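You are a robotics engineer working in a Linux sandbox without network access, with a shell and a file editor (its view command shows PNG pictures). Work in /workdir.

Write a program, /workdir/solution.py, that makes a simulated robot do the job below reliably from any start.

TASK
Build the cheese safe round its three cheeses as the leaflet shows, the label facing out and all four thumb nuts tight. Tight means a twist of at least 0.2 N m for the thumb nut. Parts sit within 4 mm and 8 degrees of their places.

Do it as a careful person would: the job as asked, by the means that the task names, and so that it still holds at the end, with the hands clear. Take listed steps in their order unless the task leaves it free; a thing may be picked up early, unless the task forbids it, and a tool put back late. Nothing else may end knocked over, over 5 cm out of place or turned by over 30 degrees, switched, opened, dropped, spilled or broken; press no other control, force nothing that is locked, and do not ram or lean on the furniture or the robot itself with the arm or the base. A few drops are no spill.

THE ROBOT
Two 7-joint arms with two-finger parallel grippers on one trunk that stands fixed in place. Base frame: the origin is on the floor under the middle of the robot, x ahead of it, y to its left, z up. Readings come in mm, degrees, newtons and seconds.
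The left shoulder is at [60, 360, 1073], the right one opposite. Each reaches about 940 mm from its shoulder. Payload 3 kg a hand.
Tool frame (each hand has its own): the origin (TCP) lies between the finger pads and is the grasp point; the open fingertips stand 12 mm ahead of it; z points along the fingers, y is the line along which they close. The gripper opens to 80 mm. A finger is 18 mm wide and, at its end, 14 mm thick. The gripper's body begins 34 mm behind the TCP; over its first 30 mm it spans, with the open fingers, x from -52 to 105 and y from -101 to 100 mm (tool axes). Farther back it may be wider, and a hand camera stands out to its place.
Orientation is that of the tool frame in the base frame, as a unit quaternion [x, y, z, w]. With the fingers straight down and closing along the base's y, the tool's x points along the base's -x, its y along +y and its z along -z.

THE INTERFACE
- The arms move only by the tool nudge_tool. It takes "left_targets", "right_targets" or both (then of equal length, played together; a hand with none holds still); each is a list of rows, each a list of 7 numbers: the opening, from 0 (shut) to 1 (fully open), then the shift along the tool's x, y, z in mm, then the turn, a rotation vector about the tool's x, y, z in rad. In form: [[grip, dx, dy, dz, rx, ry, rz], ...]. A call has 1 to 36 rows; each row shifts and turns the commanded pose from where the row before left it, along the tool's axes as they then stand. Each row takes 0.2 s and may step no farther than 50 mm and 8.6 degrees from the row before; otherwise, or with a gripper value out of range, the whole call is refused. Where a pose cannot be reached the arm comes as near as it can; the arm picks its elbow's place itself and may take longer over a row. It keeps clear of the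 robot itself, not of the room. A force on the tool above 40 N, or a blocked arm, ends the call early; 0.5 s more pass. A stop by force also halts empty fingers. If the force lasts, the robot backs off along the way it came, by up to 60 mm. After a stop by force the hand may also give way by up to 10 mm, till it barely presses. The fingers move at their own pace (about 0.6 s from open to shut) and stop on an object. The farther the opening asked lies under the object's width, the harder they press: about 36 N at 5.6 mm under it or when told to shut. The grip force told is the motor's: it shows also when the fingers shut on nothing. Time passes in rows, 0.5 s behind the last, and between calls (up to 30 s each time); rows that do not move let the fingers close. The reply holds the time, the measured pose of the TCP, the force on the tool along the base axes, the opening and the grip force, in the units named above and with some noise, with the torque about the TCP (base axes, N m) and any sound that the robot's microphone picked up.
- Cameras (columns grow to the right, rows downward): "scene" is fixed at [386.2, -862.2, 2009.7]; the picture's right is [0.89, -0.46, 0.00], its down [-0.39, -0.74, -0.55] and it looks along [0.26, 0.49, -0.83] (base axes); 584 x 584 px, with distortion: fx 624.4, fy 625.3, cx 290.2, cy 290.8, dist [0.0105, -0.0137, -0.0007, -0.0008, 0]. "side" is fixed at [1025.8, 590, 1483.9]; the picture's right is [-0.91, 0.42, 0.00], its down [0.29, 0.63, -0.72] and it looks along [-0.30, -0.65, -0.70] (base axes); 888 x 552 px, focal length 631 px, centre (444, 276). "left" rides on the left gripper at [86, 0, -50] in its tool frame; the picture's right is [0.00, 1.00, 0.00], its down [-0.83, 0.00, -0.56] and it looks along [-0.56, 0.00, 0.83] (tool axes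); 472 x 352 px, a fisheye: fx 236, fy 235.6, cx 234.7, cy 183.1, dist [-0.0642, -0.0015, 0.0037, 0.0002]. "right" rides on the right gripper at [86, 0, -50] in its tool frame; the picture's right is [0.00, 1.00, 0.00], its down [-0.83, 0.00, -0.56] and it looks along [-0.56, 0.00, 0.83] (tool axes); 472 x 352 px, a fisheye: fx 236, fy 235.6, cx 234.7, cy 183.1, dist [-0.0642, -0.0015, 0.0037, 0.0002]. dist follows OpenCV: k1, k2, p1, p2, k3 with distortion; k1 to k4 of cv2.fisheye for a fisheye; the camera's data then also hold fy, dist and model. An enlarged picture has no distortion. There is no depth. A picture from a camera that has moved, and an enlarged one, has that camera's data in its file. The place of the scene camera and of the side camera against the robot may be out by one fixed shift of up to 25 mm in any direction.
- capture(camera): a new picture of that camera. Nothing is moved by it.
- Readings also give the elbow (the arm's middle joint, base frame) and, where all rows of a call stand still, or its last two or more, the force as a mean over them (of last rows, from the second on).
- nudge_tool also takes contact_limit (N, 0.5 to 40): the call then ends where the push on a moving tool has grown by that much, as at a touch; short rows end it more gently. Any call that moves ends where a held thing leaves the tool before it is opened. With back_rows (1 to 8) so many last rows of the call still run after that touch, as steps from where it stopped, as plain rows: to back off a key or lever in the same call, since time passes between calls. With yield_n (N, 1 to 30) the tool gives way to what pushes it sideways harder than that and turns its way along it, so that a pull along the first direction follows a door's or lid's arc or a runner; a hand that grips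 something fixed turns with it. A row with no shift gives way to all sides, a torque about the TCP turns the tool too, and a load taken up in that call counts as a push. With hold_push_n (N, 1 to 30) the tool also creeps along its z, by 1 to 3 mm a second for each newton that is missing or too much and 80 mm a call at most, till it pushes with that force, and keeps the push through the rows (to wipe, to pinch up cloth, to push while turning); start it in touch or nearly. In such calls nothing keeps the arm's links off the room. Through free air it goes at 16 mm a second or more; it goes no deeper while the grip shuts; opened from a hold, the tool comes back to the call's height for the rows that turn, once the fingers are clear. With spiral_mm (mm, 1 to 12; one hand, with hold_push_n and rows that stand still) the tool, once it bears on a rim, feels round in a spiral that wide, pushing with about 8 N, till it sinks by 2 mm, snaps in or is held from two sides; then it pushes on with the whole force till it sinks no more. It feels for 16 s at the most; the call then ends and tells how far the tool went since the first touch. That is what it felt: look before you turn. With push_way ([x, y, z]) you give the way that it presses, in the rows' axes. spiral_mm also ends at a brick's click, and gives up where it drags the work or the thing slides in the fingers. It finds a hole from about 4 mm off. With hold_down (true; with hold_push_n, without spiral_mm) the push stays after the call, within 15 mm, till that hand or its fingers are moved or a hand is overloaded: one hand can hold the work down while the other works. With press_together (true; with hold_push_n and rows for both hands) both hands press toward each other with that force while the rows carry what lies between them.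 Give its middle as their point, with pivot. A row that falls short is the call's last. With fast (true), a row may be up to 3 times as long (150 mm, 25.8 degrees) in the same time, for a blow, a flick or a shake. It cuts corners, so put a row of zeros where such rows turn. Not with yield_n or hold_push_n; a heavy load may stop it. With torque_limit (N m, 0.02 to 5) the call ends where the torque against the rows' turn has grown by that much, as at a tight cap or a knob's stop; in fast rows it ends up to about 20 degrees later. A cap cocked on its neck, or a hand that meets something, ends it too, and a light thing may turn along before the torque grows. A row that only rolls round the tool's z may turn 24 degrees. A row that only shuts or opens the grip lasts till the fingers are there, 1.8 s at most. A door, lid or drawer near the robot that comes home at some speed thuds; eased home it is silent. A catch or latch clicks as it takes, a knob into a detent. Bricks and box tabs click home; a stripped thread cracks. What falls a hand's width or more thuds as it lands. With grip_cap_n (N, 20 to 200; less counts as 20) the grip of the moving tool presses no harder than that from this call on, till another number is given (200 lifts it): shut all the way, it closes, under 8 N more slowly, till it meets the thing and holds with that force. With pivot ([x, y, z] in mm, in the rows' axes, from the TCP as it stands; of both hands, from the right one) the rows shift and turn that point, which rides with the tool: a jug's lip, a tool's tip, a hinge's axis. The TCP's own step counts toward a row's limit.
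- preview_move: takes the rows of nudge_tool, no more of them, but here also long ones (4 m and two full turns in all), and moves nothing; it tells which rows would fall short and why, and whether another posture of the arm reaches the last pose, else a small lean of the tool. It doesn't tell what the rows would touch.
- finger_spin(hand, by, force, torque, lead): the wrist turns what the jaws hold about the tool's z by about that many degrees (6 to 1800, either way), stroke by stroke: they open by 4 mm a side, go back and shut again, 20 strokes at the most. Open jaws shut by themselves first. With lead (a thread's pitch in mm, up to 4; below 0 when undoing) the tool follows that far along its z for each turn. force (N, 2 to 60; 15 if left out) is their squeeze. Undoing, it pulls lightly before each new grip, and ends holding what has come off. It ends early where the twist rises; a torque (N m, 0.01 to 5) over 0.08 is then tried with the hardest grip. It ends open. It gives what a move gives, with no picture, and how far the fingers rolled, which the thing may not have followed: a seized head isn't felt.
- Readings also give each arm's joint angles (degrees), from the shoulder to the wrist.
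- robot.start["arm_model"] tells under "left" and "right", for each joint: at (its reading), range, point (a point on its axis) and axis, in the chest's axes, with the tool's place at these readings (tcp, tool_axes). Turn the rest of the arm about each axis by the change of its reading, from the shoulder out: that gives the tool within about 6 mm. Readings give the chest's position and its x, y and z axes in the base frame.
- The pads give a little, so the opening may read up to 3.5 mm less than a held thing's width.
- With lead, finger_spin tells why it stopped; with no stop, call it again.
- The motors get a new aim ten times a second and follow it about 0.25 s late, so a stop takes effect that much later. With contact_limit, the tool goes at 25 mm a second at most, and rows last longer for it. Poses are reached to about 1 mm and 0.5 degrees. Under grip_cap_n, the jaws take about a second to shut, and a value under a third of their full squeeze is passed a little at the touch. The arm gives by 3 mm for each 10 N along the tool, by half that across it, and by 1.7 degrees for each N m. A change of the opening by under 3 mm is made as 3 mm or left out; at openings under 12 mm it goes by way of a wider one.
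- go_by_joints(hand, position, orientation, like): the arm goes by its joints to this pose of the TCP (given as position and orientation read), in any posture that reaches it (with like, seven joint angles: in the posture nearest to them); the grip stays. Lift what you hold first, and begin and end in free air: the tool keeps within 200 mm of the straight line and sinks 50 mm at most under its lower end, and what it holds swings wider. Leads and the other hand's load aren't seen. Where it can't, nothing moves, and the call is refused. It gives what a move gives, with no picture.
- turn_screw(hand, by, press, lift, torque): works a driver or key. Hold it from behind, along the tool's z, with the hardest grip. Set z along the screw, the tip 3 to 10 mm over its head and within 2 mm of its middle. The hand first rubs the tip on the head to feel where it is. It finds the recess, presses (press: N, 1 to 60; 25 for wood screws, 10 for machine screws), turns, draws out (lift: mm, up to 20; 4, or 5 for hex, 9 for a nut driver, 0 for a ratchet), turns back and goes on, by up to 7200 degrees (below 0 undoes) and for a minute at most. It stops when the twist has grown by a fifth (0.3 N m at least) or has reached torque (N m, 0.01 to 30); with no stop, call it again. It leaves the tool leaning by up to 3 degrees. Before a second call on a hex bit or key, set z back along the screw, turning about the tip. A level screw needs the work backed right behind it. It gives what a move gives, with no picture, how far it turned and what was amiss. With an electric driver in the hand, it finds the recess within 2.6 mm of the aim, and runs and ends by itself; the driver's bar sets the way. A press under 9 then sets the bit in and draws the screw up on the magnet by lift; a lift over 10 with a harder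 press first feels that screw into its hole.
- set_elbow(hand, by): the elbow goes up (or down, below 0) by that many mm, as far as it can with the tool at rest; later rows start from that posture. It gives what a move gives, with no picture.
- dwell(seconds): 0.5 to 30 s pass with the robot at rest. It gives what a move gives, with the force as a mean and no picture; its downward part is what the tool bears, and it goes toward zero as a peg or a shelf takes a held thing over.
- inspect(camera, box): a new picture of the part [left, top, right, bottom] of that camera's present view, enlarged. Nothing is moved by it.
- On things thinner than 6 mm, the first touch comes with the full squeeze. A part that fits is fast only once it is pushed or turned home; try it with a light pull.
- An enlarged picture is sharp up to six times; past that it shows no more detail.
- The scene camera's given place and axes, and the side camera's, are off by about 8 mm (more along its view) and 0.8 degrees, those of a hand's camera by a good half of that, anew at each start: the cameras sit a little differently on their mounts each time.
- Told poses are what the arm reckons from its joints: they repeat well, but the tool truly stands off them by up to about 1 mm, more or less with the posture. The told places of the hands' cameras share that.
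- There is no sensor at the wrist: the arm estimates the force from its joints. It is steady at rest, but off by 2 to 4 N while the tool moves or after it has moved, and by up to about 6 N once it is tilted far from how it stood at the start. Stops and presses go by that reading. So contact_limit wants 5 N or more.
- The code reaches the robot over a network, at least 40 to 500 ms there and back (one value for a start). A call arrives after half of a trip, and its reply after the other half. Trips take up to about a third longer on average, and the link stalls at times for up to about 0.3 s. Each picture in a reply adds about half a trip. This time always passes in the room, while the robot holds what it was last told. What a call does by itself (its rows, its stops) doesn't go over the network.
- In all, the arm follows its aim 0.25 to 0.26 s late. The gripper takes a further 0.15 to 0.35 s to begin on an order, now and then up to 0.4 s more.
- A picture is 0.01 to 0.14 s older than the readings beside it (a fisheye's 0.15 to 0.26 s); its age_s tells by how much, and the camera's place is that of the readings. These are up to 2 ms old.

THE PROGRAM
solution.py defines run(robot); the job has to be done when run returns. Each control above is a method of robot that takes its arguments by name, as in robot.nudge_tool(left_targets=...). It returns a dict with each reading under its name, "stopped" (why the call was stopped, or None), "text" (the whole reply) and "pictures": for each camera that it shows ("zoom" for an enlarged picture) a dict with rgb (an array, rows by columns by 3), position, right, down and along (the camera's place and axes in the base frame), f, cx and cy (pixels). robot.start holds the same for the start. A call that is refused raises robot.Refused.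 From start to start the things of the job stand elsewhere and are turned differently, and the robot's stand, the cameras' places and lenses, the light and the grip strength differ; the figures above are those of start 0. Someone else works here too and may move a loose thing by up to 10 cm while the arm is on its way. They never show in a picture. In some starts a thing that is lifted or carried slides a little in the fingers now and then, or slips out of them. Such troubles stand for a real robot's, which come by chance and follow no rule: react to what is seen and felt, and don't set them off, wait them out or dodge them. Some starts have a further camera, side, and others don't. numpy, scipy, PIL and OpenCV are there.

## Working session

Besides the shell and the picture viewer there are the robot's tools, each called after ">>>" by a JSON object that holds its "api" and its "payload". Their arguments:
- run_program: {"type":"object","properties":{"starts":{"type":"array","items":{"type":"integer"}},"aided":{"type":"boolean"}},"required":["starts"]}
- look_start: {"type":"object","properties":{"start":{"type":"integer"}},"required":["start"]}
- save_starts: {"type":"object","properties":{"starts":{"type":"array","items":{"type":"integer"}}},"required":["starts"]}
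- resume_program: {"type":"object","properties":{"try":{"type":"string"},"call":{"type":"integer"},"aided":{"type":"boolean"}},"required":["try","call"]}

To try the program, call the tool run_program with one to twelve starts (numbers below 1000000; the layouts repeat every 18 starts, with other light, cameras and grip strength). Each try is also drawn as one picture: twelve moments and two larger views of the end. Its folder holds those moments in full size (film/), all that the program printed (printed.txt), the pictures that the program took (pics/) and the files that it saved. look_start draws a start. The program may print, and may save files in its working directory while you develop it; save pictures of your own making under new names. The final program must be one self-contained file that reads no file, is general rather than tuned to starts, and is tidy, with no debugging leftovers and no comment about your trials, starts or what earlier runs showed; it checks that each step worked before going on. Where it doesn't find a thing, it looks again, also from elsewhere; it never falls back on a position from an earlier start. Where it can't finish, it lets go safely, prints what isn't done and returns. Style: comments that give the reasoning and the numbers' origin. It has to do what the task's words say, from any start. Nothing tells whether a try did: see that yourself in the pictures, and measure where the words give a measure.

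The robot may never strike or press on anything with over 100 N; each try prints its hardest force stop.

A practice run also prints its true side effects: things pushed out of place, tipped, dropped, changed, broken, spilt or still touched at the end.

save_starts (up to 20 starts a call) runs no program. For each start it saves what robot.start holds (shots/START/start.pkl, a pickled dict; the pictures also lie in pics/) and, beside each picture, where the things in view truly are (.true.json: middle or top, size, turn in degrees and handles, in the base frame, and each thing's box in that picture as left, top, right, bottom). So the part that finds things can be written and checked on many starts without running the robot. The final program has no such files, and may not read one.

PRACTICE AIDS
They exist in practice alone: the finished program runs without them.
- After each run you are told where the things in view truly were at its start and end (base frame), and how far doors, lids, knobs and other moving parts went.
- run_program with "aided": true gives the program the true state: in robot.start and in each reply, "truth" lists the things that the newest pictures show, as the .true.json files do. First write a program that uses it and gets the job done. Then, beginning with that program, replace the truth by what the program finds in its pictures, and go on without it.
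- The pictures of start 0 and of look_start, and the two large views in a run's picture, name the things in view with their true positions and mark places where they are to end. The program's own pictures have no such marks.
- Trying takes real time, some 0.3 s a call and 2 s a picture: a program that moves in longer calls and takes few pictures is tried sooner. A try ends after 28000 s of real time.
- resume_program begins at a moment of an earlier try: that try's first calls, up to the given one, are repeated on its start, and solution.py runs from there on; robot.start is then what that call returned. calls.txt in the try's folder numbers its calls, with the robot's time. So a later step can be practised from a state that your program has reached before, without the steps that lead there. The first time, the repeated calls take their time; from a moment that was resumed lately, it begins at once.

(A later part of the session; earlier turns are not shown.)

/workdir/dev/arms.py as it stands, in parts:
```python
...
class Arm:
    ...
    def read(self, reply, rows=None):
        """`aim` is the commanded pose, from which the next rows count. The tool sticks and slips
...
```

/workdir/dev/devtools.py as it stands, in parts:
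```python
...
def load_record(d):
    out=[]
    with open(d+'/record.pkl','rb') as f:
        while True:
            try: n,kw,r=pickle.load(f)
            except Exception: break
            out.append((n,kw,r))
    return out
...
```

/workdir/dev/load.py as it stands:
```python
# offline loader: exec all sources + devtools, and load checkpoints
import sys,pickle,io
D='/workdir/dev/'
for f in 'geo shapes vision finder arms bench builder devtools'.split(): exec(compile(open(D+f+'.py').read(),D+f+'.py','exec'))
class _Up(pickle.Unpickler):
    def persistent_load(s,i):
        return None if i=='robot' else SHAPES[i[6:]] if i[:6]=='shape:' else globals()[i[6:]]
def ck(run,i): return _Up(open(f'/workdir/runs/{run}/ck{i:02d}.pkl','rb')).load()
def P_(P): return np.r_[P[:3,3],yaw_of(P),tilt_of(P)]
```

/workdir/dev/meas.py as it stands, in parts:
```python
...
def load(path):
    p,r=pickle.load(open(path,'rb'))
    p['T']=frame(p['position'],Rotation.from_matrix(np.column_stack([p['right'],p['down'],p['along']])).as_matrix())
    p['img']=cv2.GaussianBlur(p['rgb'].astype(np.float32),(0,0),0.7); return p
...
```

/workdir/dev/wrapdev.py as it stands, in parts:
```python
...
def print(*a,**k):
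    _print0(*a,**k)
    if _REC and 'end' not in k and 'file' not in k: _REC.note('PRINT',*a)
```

View /workdir/runs/012_start11/film.png

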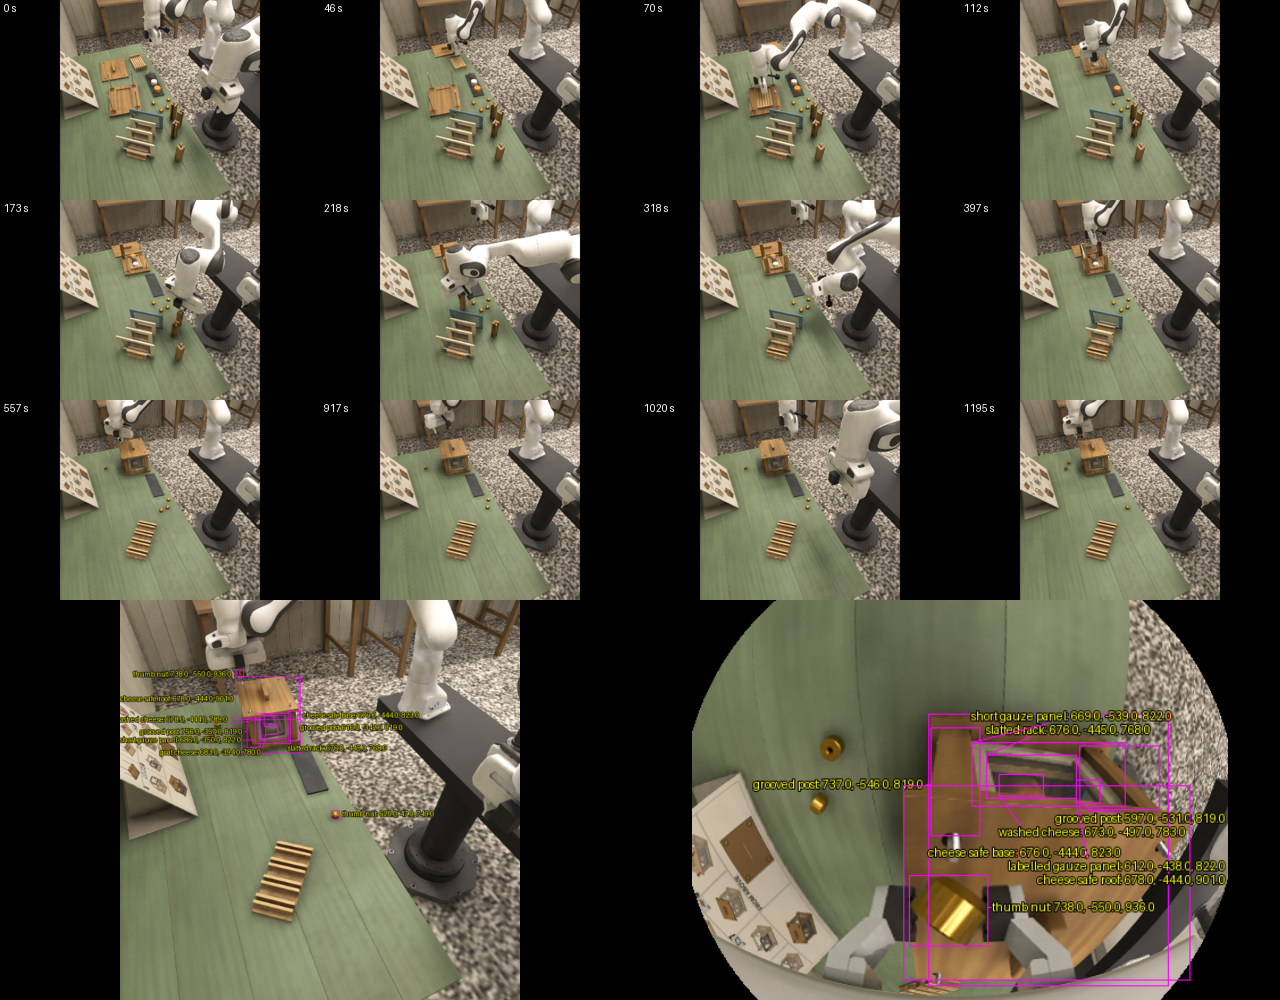

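```bash
cd /workdir && cat dev/mont.py; ls runs/012_start11/ov | tail -40; ls runs/012_start11 runs/012_start11/film; awk '/===== 17/,0' runs/012_start11/log.txt | grep '^\[' | cut -c1-200 | sed -n 20,70p
```

```text
import sys
from PIL import Image, ImageDraw
def mont(files,out,cols=3,scale=1.0):
    ims=[Image.open(f).convert('RGB') for f in files]
    ims=[im.resize((int(im.width*scale),int(im.height*scale)),Image.LANCZOS) for im in ims]
    w=max(i.width for i in ims);h=max(i.height for i in ims)
    W=Image.new('RGB',(w*min(cols,len(ims)),h*((len(ims)+cols-1)//cols)))
    for i,(im,f) in enumerate(zip(ims,files)):
        ImageDraw.Draw(im).text((3,3),f.split('/')[-1],fill=(255,255,0))
        W.paste(im,((i%cols)*w,(i//cols)*h))
    W.save(out)
if __name__=='__main__':
    mont(sys.argv[4:],sys.argv[1],int(sys.argv[2]),float(sys.argv[3]))
0396_hold_nut.jpg
0397_rod.jpg
0407_nut.jpg
0409_nut.jpg
0412_nut.jpg
0430_nut.jpg
0432_nut.jpg
0438_hold_nut.jpg
0440_hold_nut.jpg
0441_rod.jpg
0451_nut.jpg
0453_nut.jpg
0456_nut.jpg
0474_nut.jpg
0476_nut.jpg
0482_nut.jpg
0494_nut.jpg
0496_nut.jpg
0514_nut.jpg
0516_nut.jpg
0522_nut.jpg
0534_nut.jpg
0536_nut.jpg
0542_nut.jpg
0545_nut.jpg
0551_hold_nut.jpg
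0553_hold_nut.jpg
0554_rod.jpg
0564_nut.jpg
0566_nut.jpg
0569_nut.jpg
0575_nut.jpg
0577_nut.jpg
0583_nut.jpg
0595_nut.jpg
0597_nut.jpg
0603_nut.jpg
0605_nut.jpg
0611_hold_nut.jpg
0614_hold_nut.jpg
runs/012_start11:
calls.txt
ck00.pkl
ck01.pkl
ck02.pkl
ck03.pkl
ck04.pkl
ck05.pkl
ck06.pkl
ck07.pkl
ck08.pkl
ck09.pkl
ck10.pkl
ck11.pkl
ck12.pkl
ck13.pkl
ck14.pkl
ck15.pkl
ck16.pkl
ck17.pkl
film
film.png
log.txt
ov
pics
printed.txt
record.pkl
solution.py

runs/012_start11/film:
00_0s.png
01_46s.png
02_70s.png
03_112s.png
04_173s.png
05_218s.png
06_318s.png
07_397s.png
08_557s.png
09_917s.png
10_1020s.png
11_1195s.png
[402 688] SPIN None [ 738.1  -544.1   916.1   132.1    -3.2     1.84] {'stopped': None, 'clock': 687.5, 'right_position': [738.1, -544.1, 916.1], 'right_orientation': [0.406, 0.913, -0.026, 0.019], 'r
[403 751] SPIN None [ 738.4  -544.7   916.8   125.37   -3.65    1.08] {'stopped': None, 'clock': 750.9, 'right_position': [738.4, -544.7, 916.8], 'right_orientation': [0.459, 0.888, -0.023, 0.024], 'r
[404 822] SPIN None [ 737.1  -545.    917.4   219.35    1.74    3.51] {'stopped': None, 'clock': 822.3, 'right_position': [737.1, -545.0, 917.4], 'right_orientation': [-0.337, 0.941, -0.034, -0.004], 
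[405 824] play r1 [ 737.1  -545.    917.5   219.35    1.74    3.51] w38.1 g0.1 F[-0.5 -0.5  1.7] M[0.14 0.   0.1 ] 
[406 825] play r2 [ 735.9  -541.9   962.5   219.46    1.64    3.55] w38.1 g0.0 F[ 0.3 -0.3  1.5] M[ 0.06 -0.03  0.06] 
[407 825]   fit nut  sup 0.09 d [-5.82  6.05  0.01  0.   -0.    0.  ] at [ 745.44 -538.24  894.04  -95.12    0.  ]
[408 827] play r8 [ 735.9  -542.1  1072.2   169.6    -1.59    3.54] w38.1 g0.0 F[-0.5  0.6  1.2] M[-0.06  0.08  0.02] 
[409 827]   fit nut  sup 0.21 d [-5.49  5.18  0.   -0.   -0.   -0.  ] at [ 744.54 -538.49  894.03  -95.12    0.  ]
[409 827] PRINT Starting the step again: the nut doesn't sit right.
[410 828] play l2 [ 479.7   419.7  1059.6   180.23    0.23    0.23] w19.4 g0.1 F[-0.8 -0.5  0. ] M[-0.03 -0.12 -0.08] r2 [ 735.9  -542.3  1072.2   169.71   -1.59    3.54] w38.1 g0.0 F[-0.3  0.7  1.2] 
[411 830] play r6 [ 738.6  -543.3   952.8   204.96   -0.      0.  ] w38.1 g0.0 F[-0.7 -0.5  1.6] M[0.22 0.11 0.13] 
[412 830]   fit nut  sup 0.20 d [-4.54 -8.31 -0.    0.   -0.   -0.  ] at [ 731.02 -538.22  894.03  -95.12    0.  ]
[413 833] play r13 [ 721.7  -497.   1010.4   109.79   -0.28   -0.2 ] w80.1 g0.0 F[ 0.7 -0.4  0.8] M[0.01 0.1  0.08] 
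[415 837] play r14 [ 695.3  -568.4  1010.6   210.13    0.02   -0.36] w80.1 g0.1 F[ 0.2 -0.4  1.2] M[-0.01 -0.02  0.07] 
[417 840] play r14 [ 771.6  -581.8  1010.6   309.69    0.3    -0.11] w80.1 g0.1 F[-0.5  0.   0.8] M[ 0.1  -0.05  0.05] 
[419 845] play l7 [ 590.4   249.9  1079.6   180.23    0.23    0.34] w80.1 g0.0 F[-1.4 -0.2  0.6] M[-0.06 -0.08 -0.03] r19 [ 609.6  -260.4  1079.8   180.11   -0.     -0.11] w80.1 g0.1 F[-0.6  0.   1.3]
[422 848] play l9 [ 660.4   -20.1  1019.5   180.23    0.23    0.34] w80.1 g0.0 F[ 0.8 -3.2  0.1] M[ 0.43  0.12 -0.09] r11 [ 739.6  -330.2  1009.6   109.95   -0.07    0.09] w80.1 g0.1 F[-0.6  0.2  0.4]
[425 852] play l14 [ 720.9    89.3  1010.6    89.92   -0.      0.  ] w80.1 g0.0 F[0.  0.1 0.6] M[ 0.03 -0.04  0.  ] r11 [ 680.4  -479.5  1009.5   179.77    0.     -0.11] w80.1 g0.1 F[-0.9  0.4  1.3] M
[428 855] play l8 [ 719.9   330.   1010.6   109.79   -0.      0.  ] w80.1 g0.1 F[ 0.7 -3.3 -0.8] M[ 0.3   0.11 -0.09] r14 [ 760.3  -330.   1009.9   269.84   -0.08   -0.08] w80.1 g0.0 F[-0.6 -1.2  2.2]
[430 855]   fit nut  sup 0.00 d [0. 0. 0. 0. 0. 0.] at [664.  54. 740.   0.   0.]
[430 855]   fit nut  sup 0.00 d [ 0.  0.  0.  0. -0. -0.] at [620.  48. 740.  -0.   0.]
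[430 855]   fit nut  sup 0.00 d [0. 0. 0. 0. 0. 0.] at [588.  -8. 740.  -0.   0.]
[430 855]   fit nut  sup 0.59 d [ 2.51 -3.39  0.04  0.   -0.   -0.  ] at [ 902.51 -479.39  740.04   -0.      0.01]
[431 860] play r11 [664.4   54.5  799.6  194.82  -0.    -0.  ] w38.1 g0.1 F[-0.5 -1.   0.6] M[ 0.13 -0.18  0.1 ] l10 [ 480.2   419.8  1060.    179.89    0.11    0.11] w80.1 g0.0 F[0.9 1.5 0.6] M[-0.23
[432 860]   fit nut  sup 0.96 d [1.98 0.4  0.05 0.   0.   0.  ] at [666.18  54.59 739.99   0.     0.  ]
[433 861] play r1 [666.3   54.6  775.6  194.93  -0.    -0.  ] w38.1 g0.0 F[-0.5 -0.3  0.1] M[ 0.11 -0.2   0.12] 
[434 863] play r6 [665.9   54.6  754.7  194.93  -0.    -0.  ] w38.1 g0.1 F[-1.4  0.2  1.7] M[-0.01 -0.16  0.15] {'contact_limit': 7.0}
[435 864] play r1 [665.9   54.5  754.8  194.93  -0.    -0.  ] w23.5 g44.9 F[-1.4  0.1  1.9] M[ 0.   -0.16  0.15] 
[436 865] play r1 [666.2   54.4  768.6  194.93   0.11  -0.01] w23.5 g44.1 F[ 0.4 -0.1 -0.1] M[-0.01  0.1   0.14] 
[437 870] play r20 [ 739.7  -544.1   938.5   269.68   -0.      0.16] w23.5 g44.0 F[ 0.  -0.4 -0.2] M[0.2  0.12 0.07] 
[438 870]   hold nut sup 0.94 d(tool) [-0.9   0.08  0.58 -0.   -3.89  0.  ] at [-2.2   0.08 15.33 -0.   -3.89  0.  ]
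[439 871] play r2 [ 739.8  -544.2   939.    270.      4.13    0.08] w23.5 g43.9 F[-0.4 -1.4 -0.4] M[0.31 0.13 0.01] 
[440 871]   hold nut sup 1.00 d(tool) [-0.19  0.04  0.19  0.   -0.48  0.  ] at [-2.52  0.12 15.51 -0.   -4.38  0.  ]
[441 871]   fit rod tip  sup 1.00 d [ 4.26 -0.93  0.03  0.   -0.   -0.  ] at [ 737.56 -547.63  906.06  -95.12    0.  ]
[442 872] play r2 [ 738.1  -548.4   925.    270.      3.97    0.08] w23.5 g43.9 F[ 0.7 -0.1  0.1] M[0.06 0.25 0.03] 
[443 873] stopped nudge_tool stopped in row 3 (right hand): the force on the tool changed by as much as was asked; the commanded pose now l
[443 873] play r3 [ 738.   -548.6   921.    270.08    4.05    0.16] w23.5 g44.0 F[0.2 0.5 1.1] M[0.05 0.1  0.03] {'contact_limit': 5.0}
[443 873] touch 5.309892242746927 [ 0.36  0.44 -0.7 ]
[444 897] stopped finger_spin the grip shut on nothing
[444 897] SPIN the grip shut on nothing [ 740.2  -550.3   920.3   219.49    2.18    3.36] {'stopped': 'the grip shut on nothing', 'clock': 897.1, 'right_position': [740.2, -550.3, 920.3], 'right_orien
[445 899] stopped finger_spin the jaws are shut, and hold nothing
[445 899] SPIN the jaws are shut, and hold nothing [ 740.2  -550.3   920.3   219.49    2.18    3.36] {'stopped': 'the jaws are shut, and hold nothing', 'clock': 899.2, 'right_position': [740.2, -550.3
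[446 901] stopped finger_spin the jaws are shut, and hold nothing
[446 901] SPIN the jaws are shut, and hold nothing [ 740.2  -550.3   920.3   219.49    2.18    3.36] {'stopped': 'the jaws are shut, and hold nothing', 'clock': 901.3, 'right_position': [740.2, -550.3
[447 903] stopped finger_spin the jaws are shut, and hold nothing
[447 903] SPIN the jaws are shut, and hold nothing [ 740.2  -550.2   920.3   219.49    2.18    3.36] {'stopped': 'the jaws are shut, and hold nothing', 'clock': 903.3, 'right_position': [740.2, -550.2
[448 905] stopped finger_spin the jaws are shut, and hold nothing
[448 905] SPIN the jaws are shut, and hold nothing [ 740.2  -550.3   920.3   219.49    2.18    3.36] {'stopped': 'the jaws are shut, and hold nothing', 'clock': 905.4, 'right_position': [740.2, -550.3
[449 907] play r1 [ 740.2  -550.3   920.3   219.49    2.18    3.36] w38.1 g0.1 F[ 0.1 -0.6  1.8] M[ 0.27 -0.03  0.04] 
[450 908] play r3 [ 739.7  -547.7   964.7   219.49    2.18    3.36] w38.1 g0.0 F[-0.8  0.2  0.4] M[0.14 0.01 0.02] 
[451 908]   fit nut  sup 0.29 d [ 5.37  1.83 -0.   -0.    0.   -0.  ] at [ 740.23 -549.01  894.03  -95.12    0.  ]
```

```bash
cd /workdir && O=runs/012_start11/ov; python3 dev/mont.py /tmp/a.png 3 1.0 $O/0386_roof.jpg $O/0388_nut.jpg $O/0394_hold_nut.jpg $O/0396_hold_nut.jpg $O/0397_rod.jpg $O/0407_nut.jpg; python3 - <<'EOF'
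exec(open('/workdir/dev/load.py').read())
R=load_record('/workdir/runs/012_start11')
for i in (400,401,402,444): print(i,R[i][1],'\n',R[i][2]['text'][-500:],'\n')
EOF
```

```text
400 {'hand': 'right', 'by': 1800, 'force': 15, 'torque': 0.3, 'lead': 1.0} 
 4, 916.9]
right_orientation: [-0.42, 0.907, -0.028, -0.014]
right_contact_force: [0.4, 0.7, 1.7]
right_mean force: [0.72, 1.51, 1.69]
right_moment: [0.08, 0.09, 0.07]
right_gripper_width: 5.1
right_grip_force: 22.7
right_joint angles: [-18.1, 36.1, 4.3, 89.7, -7.5, 53.8, -60.0]
right_elbow: [301.9, -433.0, 1280.0]
chest position: [0.1, 0.1, 1073.2]
chest axes: [[1.0, 0.0, -0.0001], [0.0, 1.0, 0.0], [0.0001, 0.0, 1.0]]
heard: thud
fingers rolled: 220.0
strokes: 2
stopped: the grip shut on nothing 

401 {'hand': 'right', 'by': 1800, 'force': 15, 'torque': 0.3, 'lead': 1.0} 
 ow: [19.0, 484.0, 1372.1]
right_position: [739.9, -542.8, 917.5]
right_orientation: [0.787, 0.615, -0.021, 0.027]
right_contact_force: [0.5, 0.1, 0.8]
right_mean force: [0.64, 0.17, 0.79]
right_moment: [0.12, 0.08, 0.14]
right_gripper_width: 11.9
right_grip_force: 0.1
right_joint angles: [3.8, 38.2, -22.3, 89.5, 12.1, 53.9, 83.0]
right_elbow: [317.1, -373.9, 1273.9]
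chest position: [0.0, 0.1, 1073.2]
chest axes: [[1.0, 0.0, 0.0], [0.0, 1.0, 0.0], [0.0, 0.0, 1.0]]
fingers rolled: 514.0
strokes: 8 

402 {'hand': 'right', 'by': 1800, 'force': 15, 'torque': 0.3, 'lead': 1.0} 
  [19.0, 484.9, 1372.0]
right_position: [738.1, -544.1, 916.1]
right_orientation: [0.406, 0.913, -0.026, 0.019]
right_contact_force: [-0.6, 0.2, 1.3]
right_mean force: [-0.5, 0.28, 1.42]
right_moment: [0.06, -0.12, -0.12]
right_gripper_width: 12.1
right_grip_force: 0.0
right_joint angles: [2.0, 37.3, -20.0, 90.8, 11.0, 52.5, 27.2]
right_elbow: [314.0, -380.1, 1278.0]
chest position: [0.0, 0.1, 1073.2]
chest axes: [[1.0, 0.0, 0.0], [0.0, 1.0, 0.0], [0.0, 0.0, 1.0]]
fingers rolled: 464.0
strokes: 7 

444 {'hand': 'right', 'by': 1800, 'force': 15, 'torque': 0.3, 'lead': 1.0} 
 n: [740.2, -550.3, 920.3]
right_orientation: [-0.338, 0.94, -0.034, -0.008]
right_contact_force: [0.2, -0.7, 1.8]
right_mean force: [0.12, -0.63, 1.77]
right_moment: [0.28, -0.02, 0.04]
right_gripper_width: 0.0
right_grip_force: 10.6
right_joint angles: [-17.7, 36.1, 3.5, 89.4, -7.1, 53.4, -50.4]
right_elbow: [302.0, -432.1, 1280.0]
chest position: [0.0, 0.1, 1073.2]
chest axes: [[1.0, 0.0, 0.0], [0.0, 1.0, 0.0], [0.0, 0.0, 1.0]]
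fingers rolled: 230.0
strokes: 2
stopped: the grip shut on nothing 
```

View /tmp/a.png

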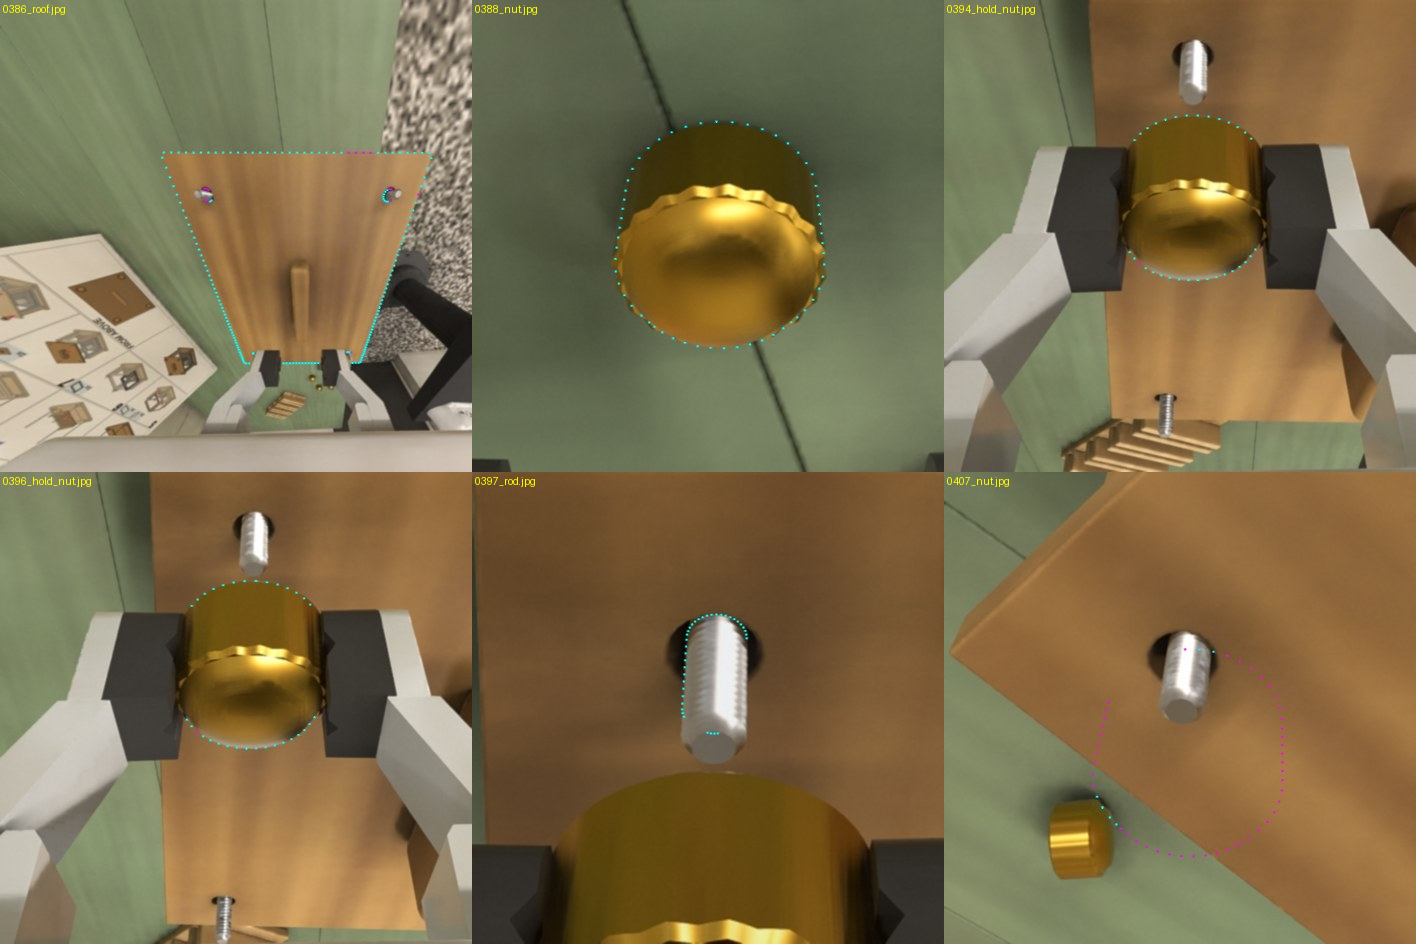

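```bash
cd /workdir && echo S2; awk '/===== 8/,0' runs/012_start2/log.txt | grep '^\[' | cut -c1-260 | head -16; echo S5;  awk '/===== 8/,/===== 9/' runs/012_start5/log.txt | grep '^\[' | cut -c1-250 | head -34
```

```text
S2
[108 150] ===== 8 post 1
[109 155] play r18 [681.9  123.6  909.6  265.38   0.08   0.08] w39.3 g0.0 F[-1.7 -0.3  0.2] M[ 0.02 -0.06  0.  ] 
[110 155]   fit post  sup 0.97 d [-1.14  0.6  -0.01  0.06 -0.02 -0.09] at [683.14 124.81 739.63 -94.69   0.06]
[111 156] play r1 [682.8  124.6  886.9  265.38   0.08   0.08] w39.3 g0.1 F[ 0.2  0.2 -0.3] M[-0.11  0.1  -0.08] 
[112 158] play r6 [682.6  124.6  864.7  265.38   0.08   0.08] w39.3 g0.1 F[-0.9 -0.8  2.6] M[ 0.12 -0.05  0.14] {'contact_limit': 7.0}
[113 159] play r1 [682.6  124.6  864.8  265.38   0.08   0.08] w25.8 g30.5 F[-1.  -0.7  2.8] M[ 0.13 -0.02  0.15] 
[114 160] play r1 [682.3  124.2  878.8  265.38   0.08   0.08] w25.8 g29.6 F[-0.5  0.  -0.3] M[ 0.05  0.06 -0.12] 
[115 162] play r29 [ 682.    122.8  1033.8   265.38    0.16    0.01] w25.8 g30.3 F[ 0.6 -0.3  0.6] M[0.05 0.14 0.08] 
[115 162] PRINT Starting the step again: the right arm ended 657 mm and 180 degrees off its aim.
[116 163] play l2 [ 480.    420.1  1059.9   179.77    0.12   -0.23] w80.0 g0.1 F[-0.2 -0.4  0.8] M[ 0.01 -0.01  0.  ] r2 [ 681.9   123.2  1034.3   265.38    0.08    0.08] w25.8 g29.8 F[ 0.1 -0.7  0.5] M[0.06 0.06 0.02] 
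[117 164] play r11 [ 681.9   123.3  1034.2   264.89   -0.01    0.16] w25.8 g30.1 F[-0.2 -0.9  1.1] M[ 0.06  0.04 -0.03] 
[117 164] PRINT Starting the step again: the right arm ended 657 mm and 179 degrees off its aim.
[118 165] play l2 [ 480.1   420.   1059.8   179.77    0.12   -0.23] w80.0 g0.0 F[-0.1 -0.6  0.5] M[ 0.    0.   -0.01] r2 [ 681.7   123.4  1034.2   264.89    0.08    0.08] w25.8 g29.6 F[-0.6 -0.6  1.2] M[-0.02  0.04 -0.04] 
[119 166] play r11 [ 682.8   121.7  1033.8   264.89   -0.01    0.16] w25.8 g29.4 F[-0.9  0.6  0.1] M[-0.11  0.01  0.05] 
[119 166] PRINT Starting the step again: the right arm ended 655 mm and 179 degrees off its aim.
[120 167] play l2 [ 480.1   420.   1059.9   179.77    0.12   -0.23] w80.0 g0.1 F[-0.5 -1.1  0.7] M[ 0.07  0.03 -0.06] r2 [ 682.8   122.   1034.1   264.89   -0.01    0.16] w25.8 g30.1 F[-0.6  0.6  0.1] M[-0.1   0.03  0.04] 
S5
[104 139] ===== 8 post 1
[105 144] play r18 [651.3  122.   910.1  244.58  -0.     0.  ] w39.1 g0.0 F[-0.8  0.5 -1.2] M[ 0.23 -0.21 -0.02] 
[106 144]   fit post  sup 0.99 d [-0.8   0.13  0.06 -0.06  0.01  0.12] at [ 653.01  122.68  739.52 -115.23    0.06]
[107 145] play r1 [653.   122.3  888.2  244.58  -0.1    0.06] w39.1 g0.1 F[-0.3  0.6  0.4] M[ 0.08  0.03 -0.08] 
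[108 146] play r6 [652.9  122.   865.   244.58  -0.     0.  ] w39.1 g0.1 F[-0.6  0.4  0.5] M[ 0.19 -0.1  -0.12] {'contact_limit': 7.0}
[109 148] play r1 [652.9  122.   865.2  245.09  -0.06  -0.1 ] w25.8 g29.7 F[-0.7  0.4  1.1] M[ 0.25 -0.04 -0.11] 
[110 149] play r1 [652.6  121.9  879.4  245.09  -0.06  -0.1 ] w25.8 g30.0 F[ 0.2 -0.1 -1. ] M[ 0.15 -0.04 -0.14] 
[111 155] play r26 [ 736.9  -536.3  1045.1    85.7    -0.01    0.16] w25.8 g30.4 F[ 0.2  0.7 -0.5] M[ 0.14 -0.04 -0.02] 
[112 155]   hold post sup 0.88 d(tool) [-0.29  0.26 -0.02  0.28 -0.43 -0.02] at [ -1.76  -0.34 125.66   0.28  -0.38  -0.02]
[113 155]   fit base  sup 0.83 d [-0.15 -0.11 -0.36  0.05  0.   -0.02] at [ 675.16 -436.24  739.65  -94.51    0.05]
[114 157] play r2 [ 736.7  -535.4  1035.2    85.3     0.18   -0.32] w25.8 g30.7 F[0.1 0.6 0.2] M[ 0.28 -0.02  0.02] 
[115 158] play r4 [ 736.8  -535.7  1022.6    85.3     0.18   -0.32] w25.8 g29.8 F[-0.1  0.4  1.6] M[ 0.22 -0.1   0.06] {'contact_limit': 7.0}
[116 158]   hold post sup 0.90 d(tool) [-0.02  0.01 -0.   -0.04  0.41 -0.02] at [ -0.88  -0.24 125.66   0.24   0.03  -0.05]
[117 165] play r28 [ 737.7  -535.    887.3    85.3     0.18   -0.32] w25.8 g30.1 F[-0.2  0.1  0.3] M[ 0.02 -0.18  0.06] {'contact_limit': 7.0}
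[118 166] play r2 [ 737.8  -535.1   887.7    85.3     0.18   -0.32] w25.8 g29.7 F[-0.2  0.3  0.4] M[ 0.04 -0.19  0.06] 
[119 167] stopped nudge_tool stopped in row 3 (right hand): the force on the tool changed by as much as was asked; the commanded pose now l
[119 167] play r3 [ 737.8  -535.3   885.     85.3     0.17   -0.16] w25.8 g29.8 F[-0.7  0.7  1. ] M[ 0.17 -0.06 -0.01] {'contact_limit': 7.0}
[120 168] play r1 [ 737.7  -535.3   902.6    85.3     0.18   -0.32] w25.8 g29.9 F[-0.7  0.4 -0.7] M[ 0.1  -0.12  0.06] 
[121 168]   hold post sup 0.89 d(tool) [-0.17  0.03 -0.04 -0.11 -0.03 -0.02] at [ -1.99  -0.08 125.62   0.17  -0.41  -0.04]
[122 170] play r2 [ 737.2  -535.5   887.7    85.3     0.17   -0.16] w25.8 g30.7 F[-0.3 -0.3  0.2] M[ 0.18 -0.28  0.01] 
[123 171] stopped nudge_tool stopped in row 3 (right hand): the force on the tool passed its limit at 40 N (the readings are from after the
[123 171] play r3 [ 736.9  -535.5   885.1    85.3     0.18   -0.32] w25.8 g29.7 F[0.4 0.5 1.9] M[ 0.24 -0.19  0.08] {'contact_limit': 7.0}
[123 171] PRINT Starting the step again: stopped in row 3 (right hand): the force on the tool passed its limit at 40 N (the readings are from after the stop); the commanded pose is now the measured one.
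[124 172] play l2 [ 480.2   419.7  1060.8   180.11    0.11   -0.  ] w80.2 g0.1 F[ 0.  -0.7  1.2] M[ 0.   -0.01  0.05] r2 [ 737.   -535.4   885.1    85.3     0.18   -0.32] w25.8 g30.2 F[0.3 0.6 1.2] M[ 0.24 -0.21  0.07] 
[125 179] play r33 [ 736.3  -536.4  1044.7    85.3     0.18   -0.32] w25.8 g30.0 F[ 0.4  0.4 -1.3] M[ 0.29 -0.08  0.06] {'contact_limit': 12.0}
[126 180] play r2 [ 737.4  -535.8  1045.5    85.3     0.18   -0.32] w25.8 g30.2 F[-0.3 -0.1 -1.5] M[ 0.42 -0.15 -0.01] 
[127 180]   hold post sup 0.94 d(tool) [-0.17  0.    0.07 -0.28  0.16 -0.1 ] at [ -1.82   0.54 125.68  -0.11  -0.25  -0.14]
[128 180]   fit base  sup 0.84 d [-0.18 -0.09  0.09  0.06  0.   -0.03] at [ 675.08 -436.06  739.74  -94.54    0.06]
[129 182] play r2 [ 737.1  -535.   1035.1    85.22    0.39    0.42] w25.8 g30.1 F[ 1.1 -0.3 -0.9] M[ 0.27  0.   -0.02] 
[130 184] play r4 [ 736.9  -535.   1022.9    85.22    0.23    0.25] w25.8 g29.5 F[-0.4 -1.6  0.2] M[ 0.13 -0.17  0.11] {'contact_limit': 7.0}
[131 184]   hold post sup 0.92 d(tool) [-0.01 -0.03  0.01 -0.    0.21 -0.03] at [ -1.36   0.52 125.7   -0.12  -0.04  -0.17]
[132 190] play r28 [ 736.2  -534.8   888.5    85.38    0.4     0.1 ] w25.8 g29.6 F[ 1.8 -3.4  2.4] M[ 0.34  0.04 -0.01] {'contact_limit': 7.0}
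[133 191] play r2 [ 736.   -534.8   888.2    85.38    0.4     0.1 ] w25.8 g30.3 F[ 1.6 -3.5  1.2] M[ 0.26 -0.02 -0.02] 
[134 192] stopped nudge_tool stopped in row 3 (right hand): the force on the tool changed by as much as was asked; the commanded pose now l
```

```bash
cd /workdir && echo S0; awk '/===== 8/,/===== 9/' runs/012_start0/log.txt | grep '^\[' | sed 's/{.contact_limit.: 7.0}/CL/; s/stopped nudge_tool.*/STOP/' | cut -c1-170 | head -60
```

```text
S0
[104 132] ===== 8 post 1
[105 136] play r19 [628.8  132.   909.7  236.97   0.16   0.05] w39.4 g0.0 F[ 0.1  0.4 -0.7] M[-0.01 -0.19 -0.08] 
[106 136]   fit post  sup 0.99 d [-0.37  0.89 -0.35 -0.06 -0.07 -0.3 ] at [627.08 132.   739.36  56.84   0.09]
[107 138] play r1 [627.8  132.4  887.4  237.13   0.1   -0.05] w39.4 g0.1 F[-0.5  0.3 -0.9] M[ 0.02 -0.21 -0.08] 
[108 139] play r6 [627.9  132.2  863.9  237.13   0.1   -0.05] w39.4 g0.0 F[ 0.1 -1.1  0.3] M[ 0.09 -0.09  0.06] CL
[109 140] play r1 [627.9  132.2  863.9  236.56   0.1   -0.05] w26.0 g36.4 F[ 0.1 -1.2  0.3] M[ 0.08 -0.09  0.01] 
[110 141] play r1 [628.   132.5  878.9  236.56   0.1   -0.05] w26.0 g36.3 F[ 0.2 -0.9 -2. ] M[ 0.07 -0.11  0.05] 
[111 146] play r22 [ 743.5  -541.5  1043.2   271.13    0.08    0.08] w26.0 g36.2 F[ 0.9 -0.3 -0.5] M[ 0.01 -0.12  0.1 ] 
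[112 146]   hold post sup 0.95 d(tool) [ 0.08  0.72  0.11 -0.01 -0.04  0.16] at [   0.4     0.75  124.65    0.33   -0.02 -179.86]
[113 146]   fit base  sup 0.79 d [-0.63  0.56  0.39  0.15 -0.04  0.02] at [ 672.78 -447.89  739.8   -88.46    0.15]
[114 148] play r2 [ 745.7  -540.3  1034.1   271.78    0.08    0.08] w26.0 g36.3 F[ 1.  -0.9 -0.8] M[ 0.07 -0.1   0.06] 
[115 149] play r4 [ 746.1  -540.5  1021.6   271.78    0.08    0.08] w26.0 g36.6 F[ 0.9 -1.  -0.5] M[ 0.2  -0.08  0.05] CL
[116 149]   hold post sup 0.92 d(tool) [0.01 0.02 0.   0.06 0.04 0.03] at [   0.49    0.64  124.65    0.27    0.07 -179.83]
[117 156] play r28 [ 746.   -540.6   886.9   271.78    0.08    0.08] w26.0 g35.8 F[-0.9 -1.5 -0.4] M[ 0.15 -0.17  0.03] CL
[118 157] play r2 [ 746.1  -540.6   887.    271.78    0.08    0.08] w26.0 g36.4 F[-0.9 -1.5 -0.4] M[ 0.16 -0.18  0.02] 
[119 158] STOP
[119 158] play r3 [ 746.2  -540.3   883.8   271.78    0.16    0.16] w26.0 g35.6 F[-0.8 -1.9  0. ] M[ 0.15 -0.04  0.17] CL
[120 159] play r1 [ 746.3  -540.8   901.3   271.62    0.24    0.08] w26.0 g35.7 F[-1.1 -0.4 -1.6] M[ 0.1  -0.11 -0.11] 
[121 159]   hold post sup 0.90 d(tool) [-0.   -0.12 -0.02 -0.15 -0.94 -0.  ] at [  -1.66    0.96  124.62    1.81   -0.26 -179.85]
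[122 160] play r2 [ 746.   -539.7   887.4   271.78    0.9     0.39] w26.0 g35.7 F[-0.6  0.9 -0.4] M[ 0.22 -0.1  -0.01] 
[123 162] STOP
[123 162] play r3 [ 745.5  -540.2   883.4   271.7     0.73    0.39] w26.0 g35.8 F[ 0.3 -0.5 -0.5] M[ 0.14 -0.05  0.  ] CL
[124 162] play r1 [ 745.2  -540.4   900.8   271.62    0.81    0.31] w26.0 g36.3 F[-0.1 -0.9 -2. ] M[ 0.07 -0.03 -0.03] 
[125 162]   hold post sup 0.87 d(tool) [ 0.02  0.   -0.06  0.02 -0.38 -0.02] at [  -2.47    0.91  124.55    2.41   -0.22 -179.86]
[126 164] play r2 [ 745.8  -538.8   887.5   271.78    1.63    0.3 ] w26.0 g35.5 F[-0.9  0.5 -1.4] M[ 0.12 -0.15  0.04] 
[127 165] STOP
[127 165] play r3 [ 745.5  -538.7   883.8   271.7     1.71    0.38] w26.0 g35.3 F[ 0.  -0.5 -0.6] M[ 0.13 -0.27  0.04] CL
[128 166] play r1 [ 745.1  -538.8   900.3   271.7     1.71    0.38] w26.0 g35.8 F[ 1.  -0.7 -2. ] M[ 0.19 -0.08  0.04] 
[129 166]   hold post sup 0.88 d(tool) [-0.03  0.02 -0.13 -0.04 -0.29  0.01] at [  -3.13    1.01  124.41    2.87   -0.28 -179.85]
[130 167] play r2 [ 745.4  -540.3   887.1   271.7     1.14    0.31] w26.0 g36.4 F[-0.3  2.  -1.1] M[0.54 0.02 0.12] 
[131 169] STOP
[131 169] play r3 [ 745.7  -540.3   883.5   271.61    1.63    0.46] w26.0 g36.0 F[ 0.1  0.1 -0.5] M[ 0.16 -0.15  0.07] CL
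[132 170] play r1 [ 745.4  -540.4   900.1   271.62    1.62    0.3 ] w26.0 g36.4 F[ 0.2 -0.3 -1.6] M[ 0.21 -0.05  0.04] 
[133 170]   hold post sup 0.87 d(tool) [ 0.   -0.   -0.04 -0.03 -0.62 -0.02] at [  -4.46    1.07  124.33    3.83   -0.33 -179.85]
[134 171] play r2 [ 745.1  -539.4   887.    271.61    2.43    0.29] w26.0 g36.1 F[ 0.3  1.2 -0.7] M[ 0.32 -0.26  0.05] 
[135 172] STOP
[135 172] play r3 [ 745.4  -539.4   883.3   271.61    2.52    0.37] w26.0 g36.3 F[-0.2  0.2 -0.1] M[ 0.2  -0.16 -0.04] CL
[136 173] play r1 [ 745.6  -539.4   900.1   271.62    2.51    0.21] w26.0 g35.8 F[-0.1 -0.3 -1.4] M[ 0.25 -0.16 -0.08] 
[137 173]   hold post sup 0.88 d(tool) [-0.05 -0.   -0.02  0.01 -0.37 -0.02] at [  -5.31    1.04  124.28    4.41   -0.31 -179.85]
[138 175] play r2 [ 746.6  -539.9   887.6   271.62    2.51    0.05] w26.0 g36.2 F[-0.8 -0.3  0.7] M[ 0.23 -0.13  0.06] 
[139 176] STOP
[139 176] play r3 [ 745.7  -539.8   883.3   271.61    2.76    0.29] w26.0 g35.9 F[0.4 0.  0.3] M[ 0.09 -0.19  0.06] CL
[140 177] play r1 [ 746.3  -539.9   899.9   271.62    2.68    0.21] w26.0 g35.8 F[ 0.   0.7 -1.1] M[ 0.05 -0.28 -0.04] 
[141 177]   hold post sup 0.86 d(tool) [ 0.17  0.01 -0.22 -0.09  0.5  -0.08] at [  -4.06    1.25  124.09    3.63   -0.45 -179.95]
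[142 178] play r2 [ 745.1  -539.5   887.2   271.61    2.44    0.61] w26.0 g36.5 F[-0.2 -0.6 -1.1] M[ 0.12 -0.25  0.04] 
[143 180] STOP
[143 180] play r3 [ 745.3  -539.7   883.    271.61    2.44    0.45] w26.0 g35.6 F[-0.5 -0.2 -0.6] M[ 0.02 -0.27 -0.01] CL
[144 180] play r1 [ 744.9  -539.5   899.6   271.61    2.28    0.45] w26.0 g36.0 F[-0.1 -0.9 -1.9] M[ 0.04 -0.2  -0.13] 
[145 180]   hold post sup 0.86 d(tool) [ 0.12 -0.02 -0.15 -0.08 -0.12  0.02] at [  -4.2     1.4   123.94    3.82   -0.58 -179.92]
[146 182] play r2 [ 746.4  -540.5   887.2   271.61    2.36    0.37] w26.0 g35.8 F[-0.7  0.2 -0.5] M[-0.13 -0.13  0.  ] 
[147 183] STOP
[147 183] play r3 [ 746.7  -540.7   883.3   271.62    2.27    0.13] w26.0 g36.1 F[ 0.3 -0.3 -0.7] M[-0.03 -0.09  0.05] CL
[148 184] play r1 [ 746.5  -540.7   900.1   271.62    2.27    0.13] w26.0 g36.0 F[ 0.9 -0.8 -1.1] M[ 0.04 -0.08 -0.05] 
[149 184]   hold post sup 0.88 d(tool) [-0.11  0.02 -0.01  0.09 -0.98 -0.02] at [  -6.44    1.22  123.84    5.37   -0.44 -179.91]
[150 186] play r2 [ 746.   -538.9   887.1   271.61    3.41    0.44] w26.0 g36.3 F[ 0.  -0.6 -0.3] M[ 0.1  -0.24  0.03] 
[151 187] STOP
[151 187] play r3 [ 746.1  -539.3   883.1   271.61    3.33    0.36] w26.0 g36.2 F[-0.1 -0.2  0.4] M[-0.03 -0.23  0.08] CL
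[152 188] play r1 [ 746.6  -539.4   900.3   271.61    3.24    0.28] w26.0 g36.0 F[-0.6  0.7 -0.2] M[ 0.1  -0.14 -0.02] 
[153 188]   hold post sup 0.88 d(tool) [-0.05  0.   -0.08 -0.02 -0.28 -0.01] at [  -7.1     1.26  123.73    5.81   -0.46 -179.9 ]
[154 189] play r2 [ 744.5  -539.9   886.4   271.69    3.17    0.52] w26.0 g36.0 F[-0.1  2.1 -0.9] M[ 0.29 -0.32 -0.03] 
```

```bash
cd /workdir && O=runs/012_start0/ov; python3 dev/mont.py /tmp/a.png 3 1.0 $O/0112_hold_post.jpg $O/0113_base.jpg $O/0116_hold_post.jpg $O/0121_hold_post.jpg $O/0129_hold_post.jpg $O/0153_hold_post.jpg; python3 - <<'EOF'
exec(open('/workdir/dev/load.py').read())
R=load_record('/workdir/runs/012_start2')
for i in (115,117): print(i,np.array(R[i][1]['right_targets'])[:14].round(2),'\n',R[i][2]['text'][:300],R[i][2]['stopped'],R[i][2]['right_joint angles'],'\n')
EOF
```

```text
115 [[  0.     0.04  -0.05 -41.53  -0.     0.    -0.  ]
 [  0.     0.04  -0.05 -41.53   0.     0.     0.  ]
 [  0.     0.04  -0.05 -41.53   0.     0.     0.  ]
 [  0.     0.04  -0.05 -41.53   0.     0.     0.  ]
 [  0.    28.18  -4.97   0.03  -0.     0.     0.14]
 [  0.    27.24  -8.76   0.03  -0.     0.     0.14]
 [  0.    25.8  -12.38   0.04  -0.     0.     0.14]
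 [  0.    23.88 -15.78   0.04  -0.     0.     0.14]
 [  0.    21.51 -18.88   0.04  -0.     0.     0.14]
 [  0.    18.74 -21.63   0.03  -0.     0.     0.14]
 [  0.    15.63 -23.97   0.03  -0.     0.     0.14]
 [  0.    12.22 -25.88   0.03  -0.     0.     0.14]
 [  0.     8.59 -27.3    0.03  -0.     0.     0.14]
 [  0.     4.8  -28.21   0.02  -0.     0.     0.14]] 
 clock: 161.9
left_position: [480.2, 420.1, 1059.7]
left_orientation: [0.002, 1.0, 0.002, -0.001]
left_contact_force: [-0.7, -0.3, 0.7]
left_moment: [0.0, 0.01, 0.07]
left_gripper_width: 80.0
left_grip_force: 0.1
left_joint angles: [-18.2, -20.9, 9.6, 142.1, 3.8, 58.6, -11.4]
left_elbow: [30.0, 336.1 None [33.6, 61.2, 14.2, 28.7, -12.5, 90.9, -45.0] 

117 [[  0.   -10.38 -26.79  -0.48  -0.     0.     0.14]
 [  0.   -13.95 -25.12  -0.49  -0.     0.     0.14]
 [  0.   -17.26 -22.97  -0.49  -0.     0.     0.14]
 [  0.   -20.24 -20.39  -0.5   -0.     0.     0.14]
 [  0.   -22.84 -17.43  -0.5   -0.     0.     0.14]
 [  0.   -25.01 -14.14  -0.51  -0.     0.     0.14]
 [  0.   -26.71 -10.59  -0.51  -0.    -0.     0.14]
 [  0.   -27.91  -6.83  -0.51  -0.    -0.     0.14]
 [  0.   -28.58  -2.95  -0.51  -0.    -0.     0.14]
 [  0.   -28.71   0.99  -0.51  -0.    -0.     0.14]
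 [  0.     0.     0.     0.     0.     0.     0.  ]] 
 clock: 163.9
left_position: [480.1, 420.0, 1059.9]
left_orientation: [0.002, 1.0, 0.002, -0.001]
left_contact_force: [-0.3, -0.6, 0.9]
left_moment: [0.04, -0.01, -0.02]
left_gripper_width: 80.0
left_grip_force: 0.0
left_joint angles: [-18.2, -20.9, 9.6, 142.1, 3.8, 58.6, -11.4]
left_elbow: [29.1, 33 None [33.6, 61.2, 14.2, 28.7, -12.5, 90.8, -44.5] 
```

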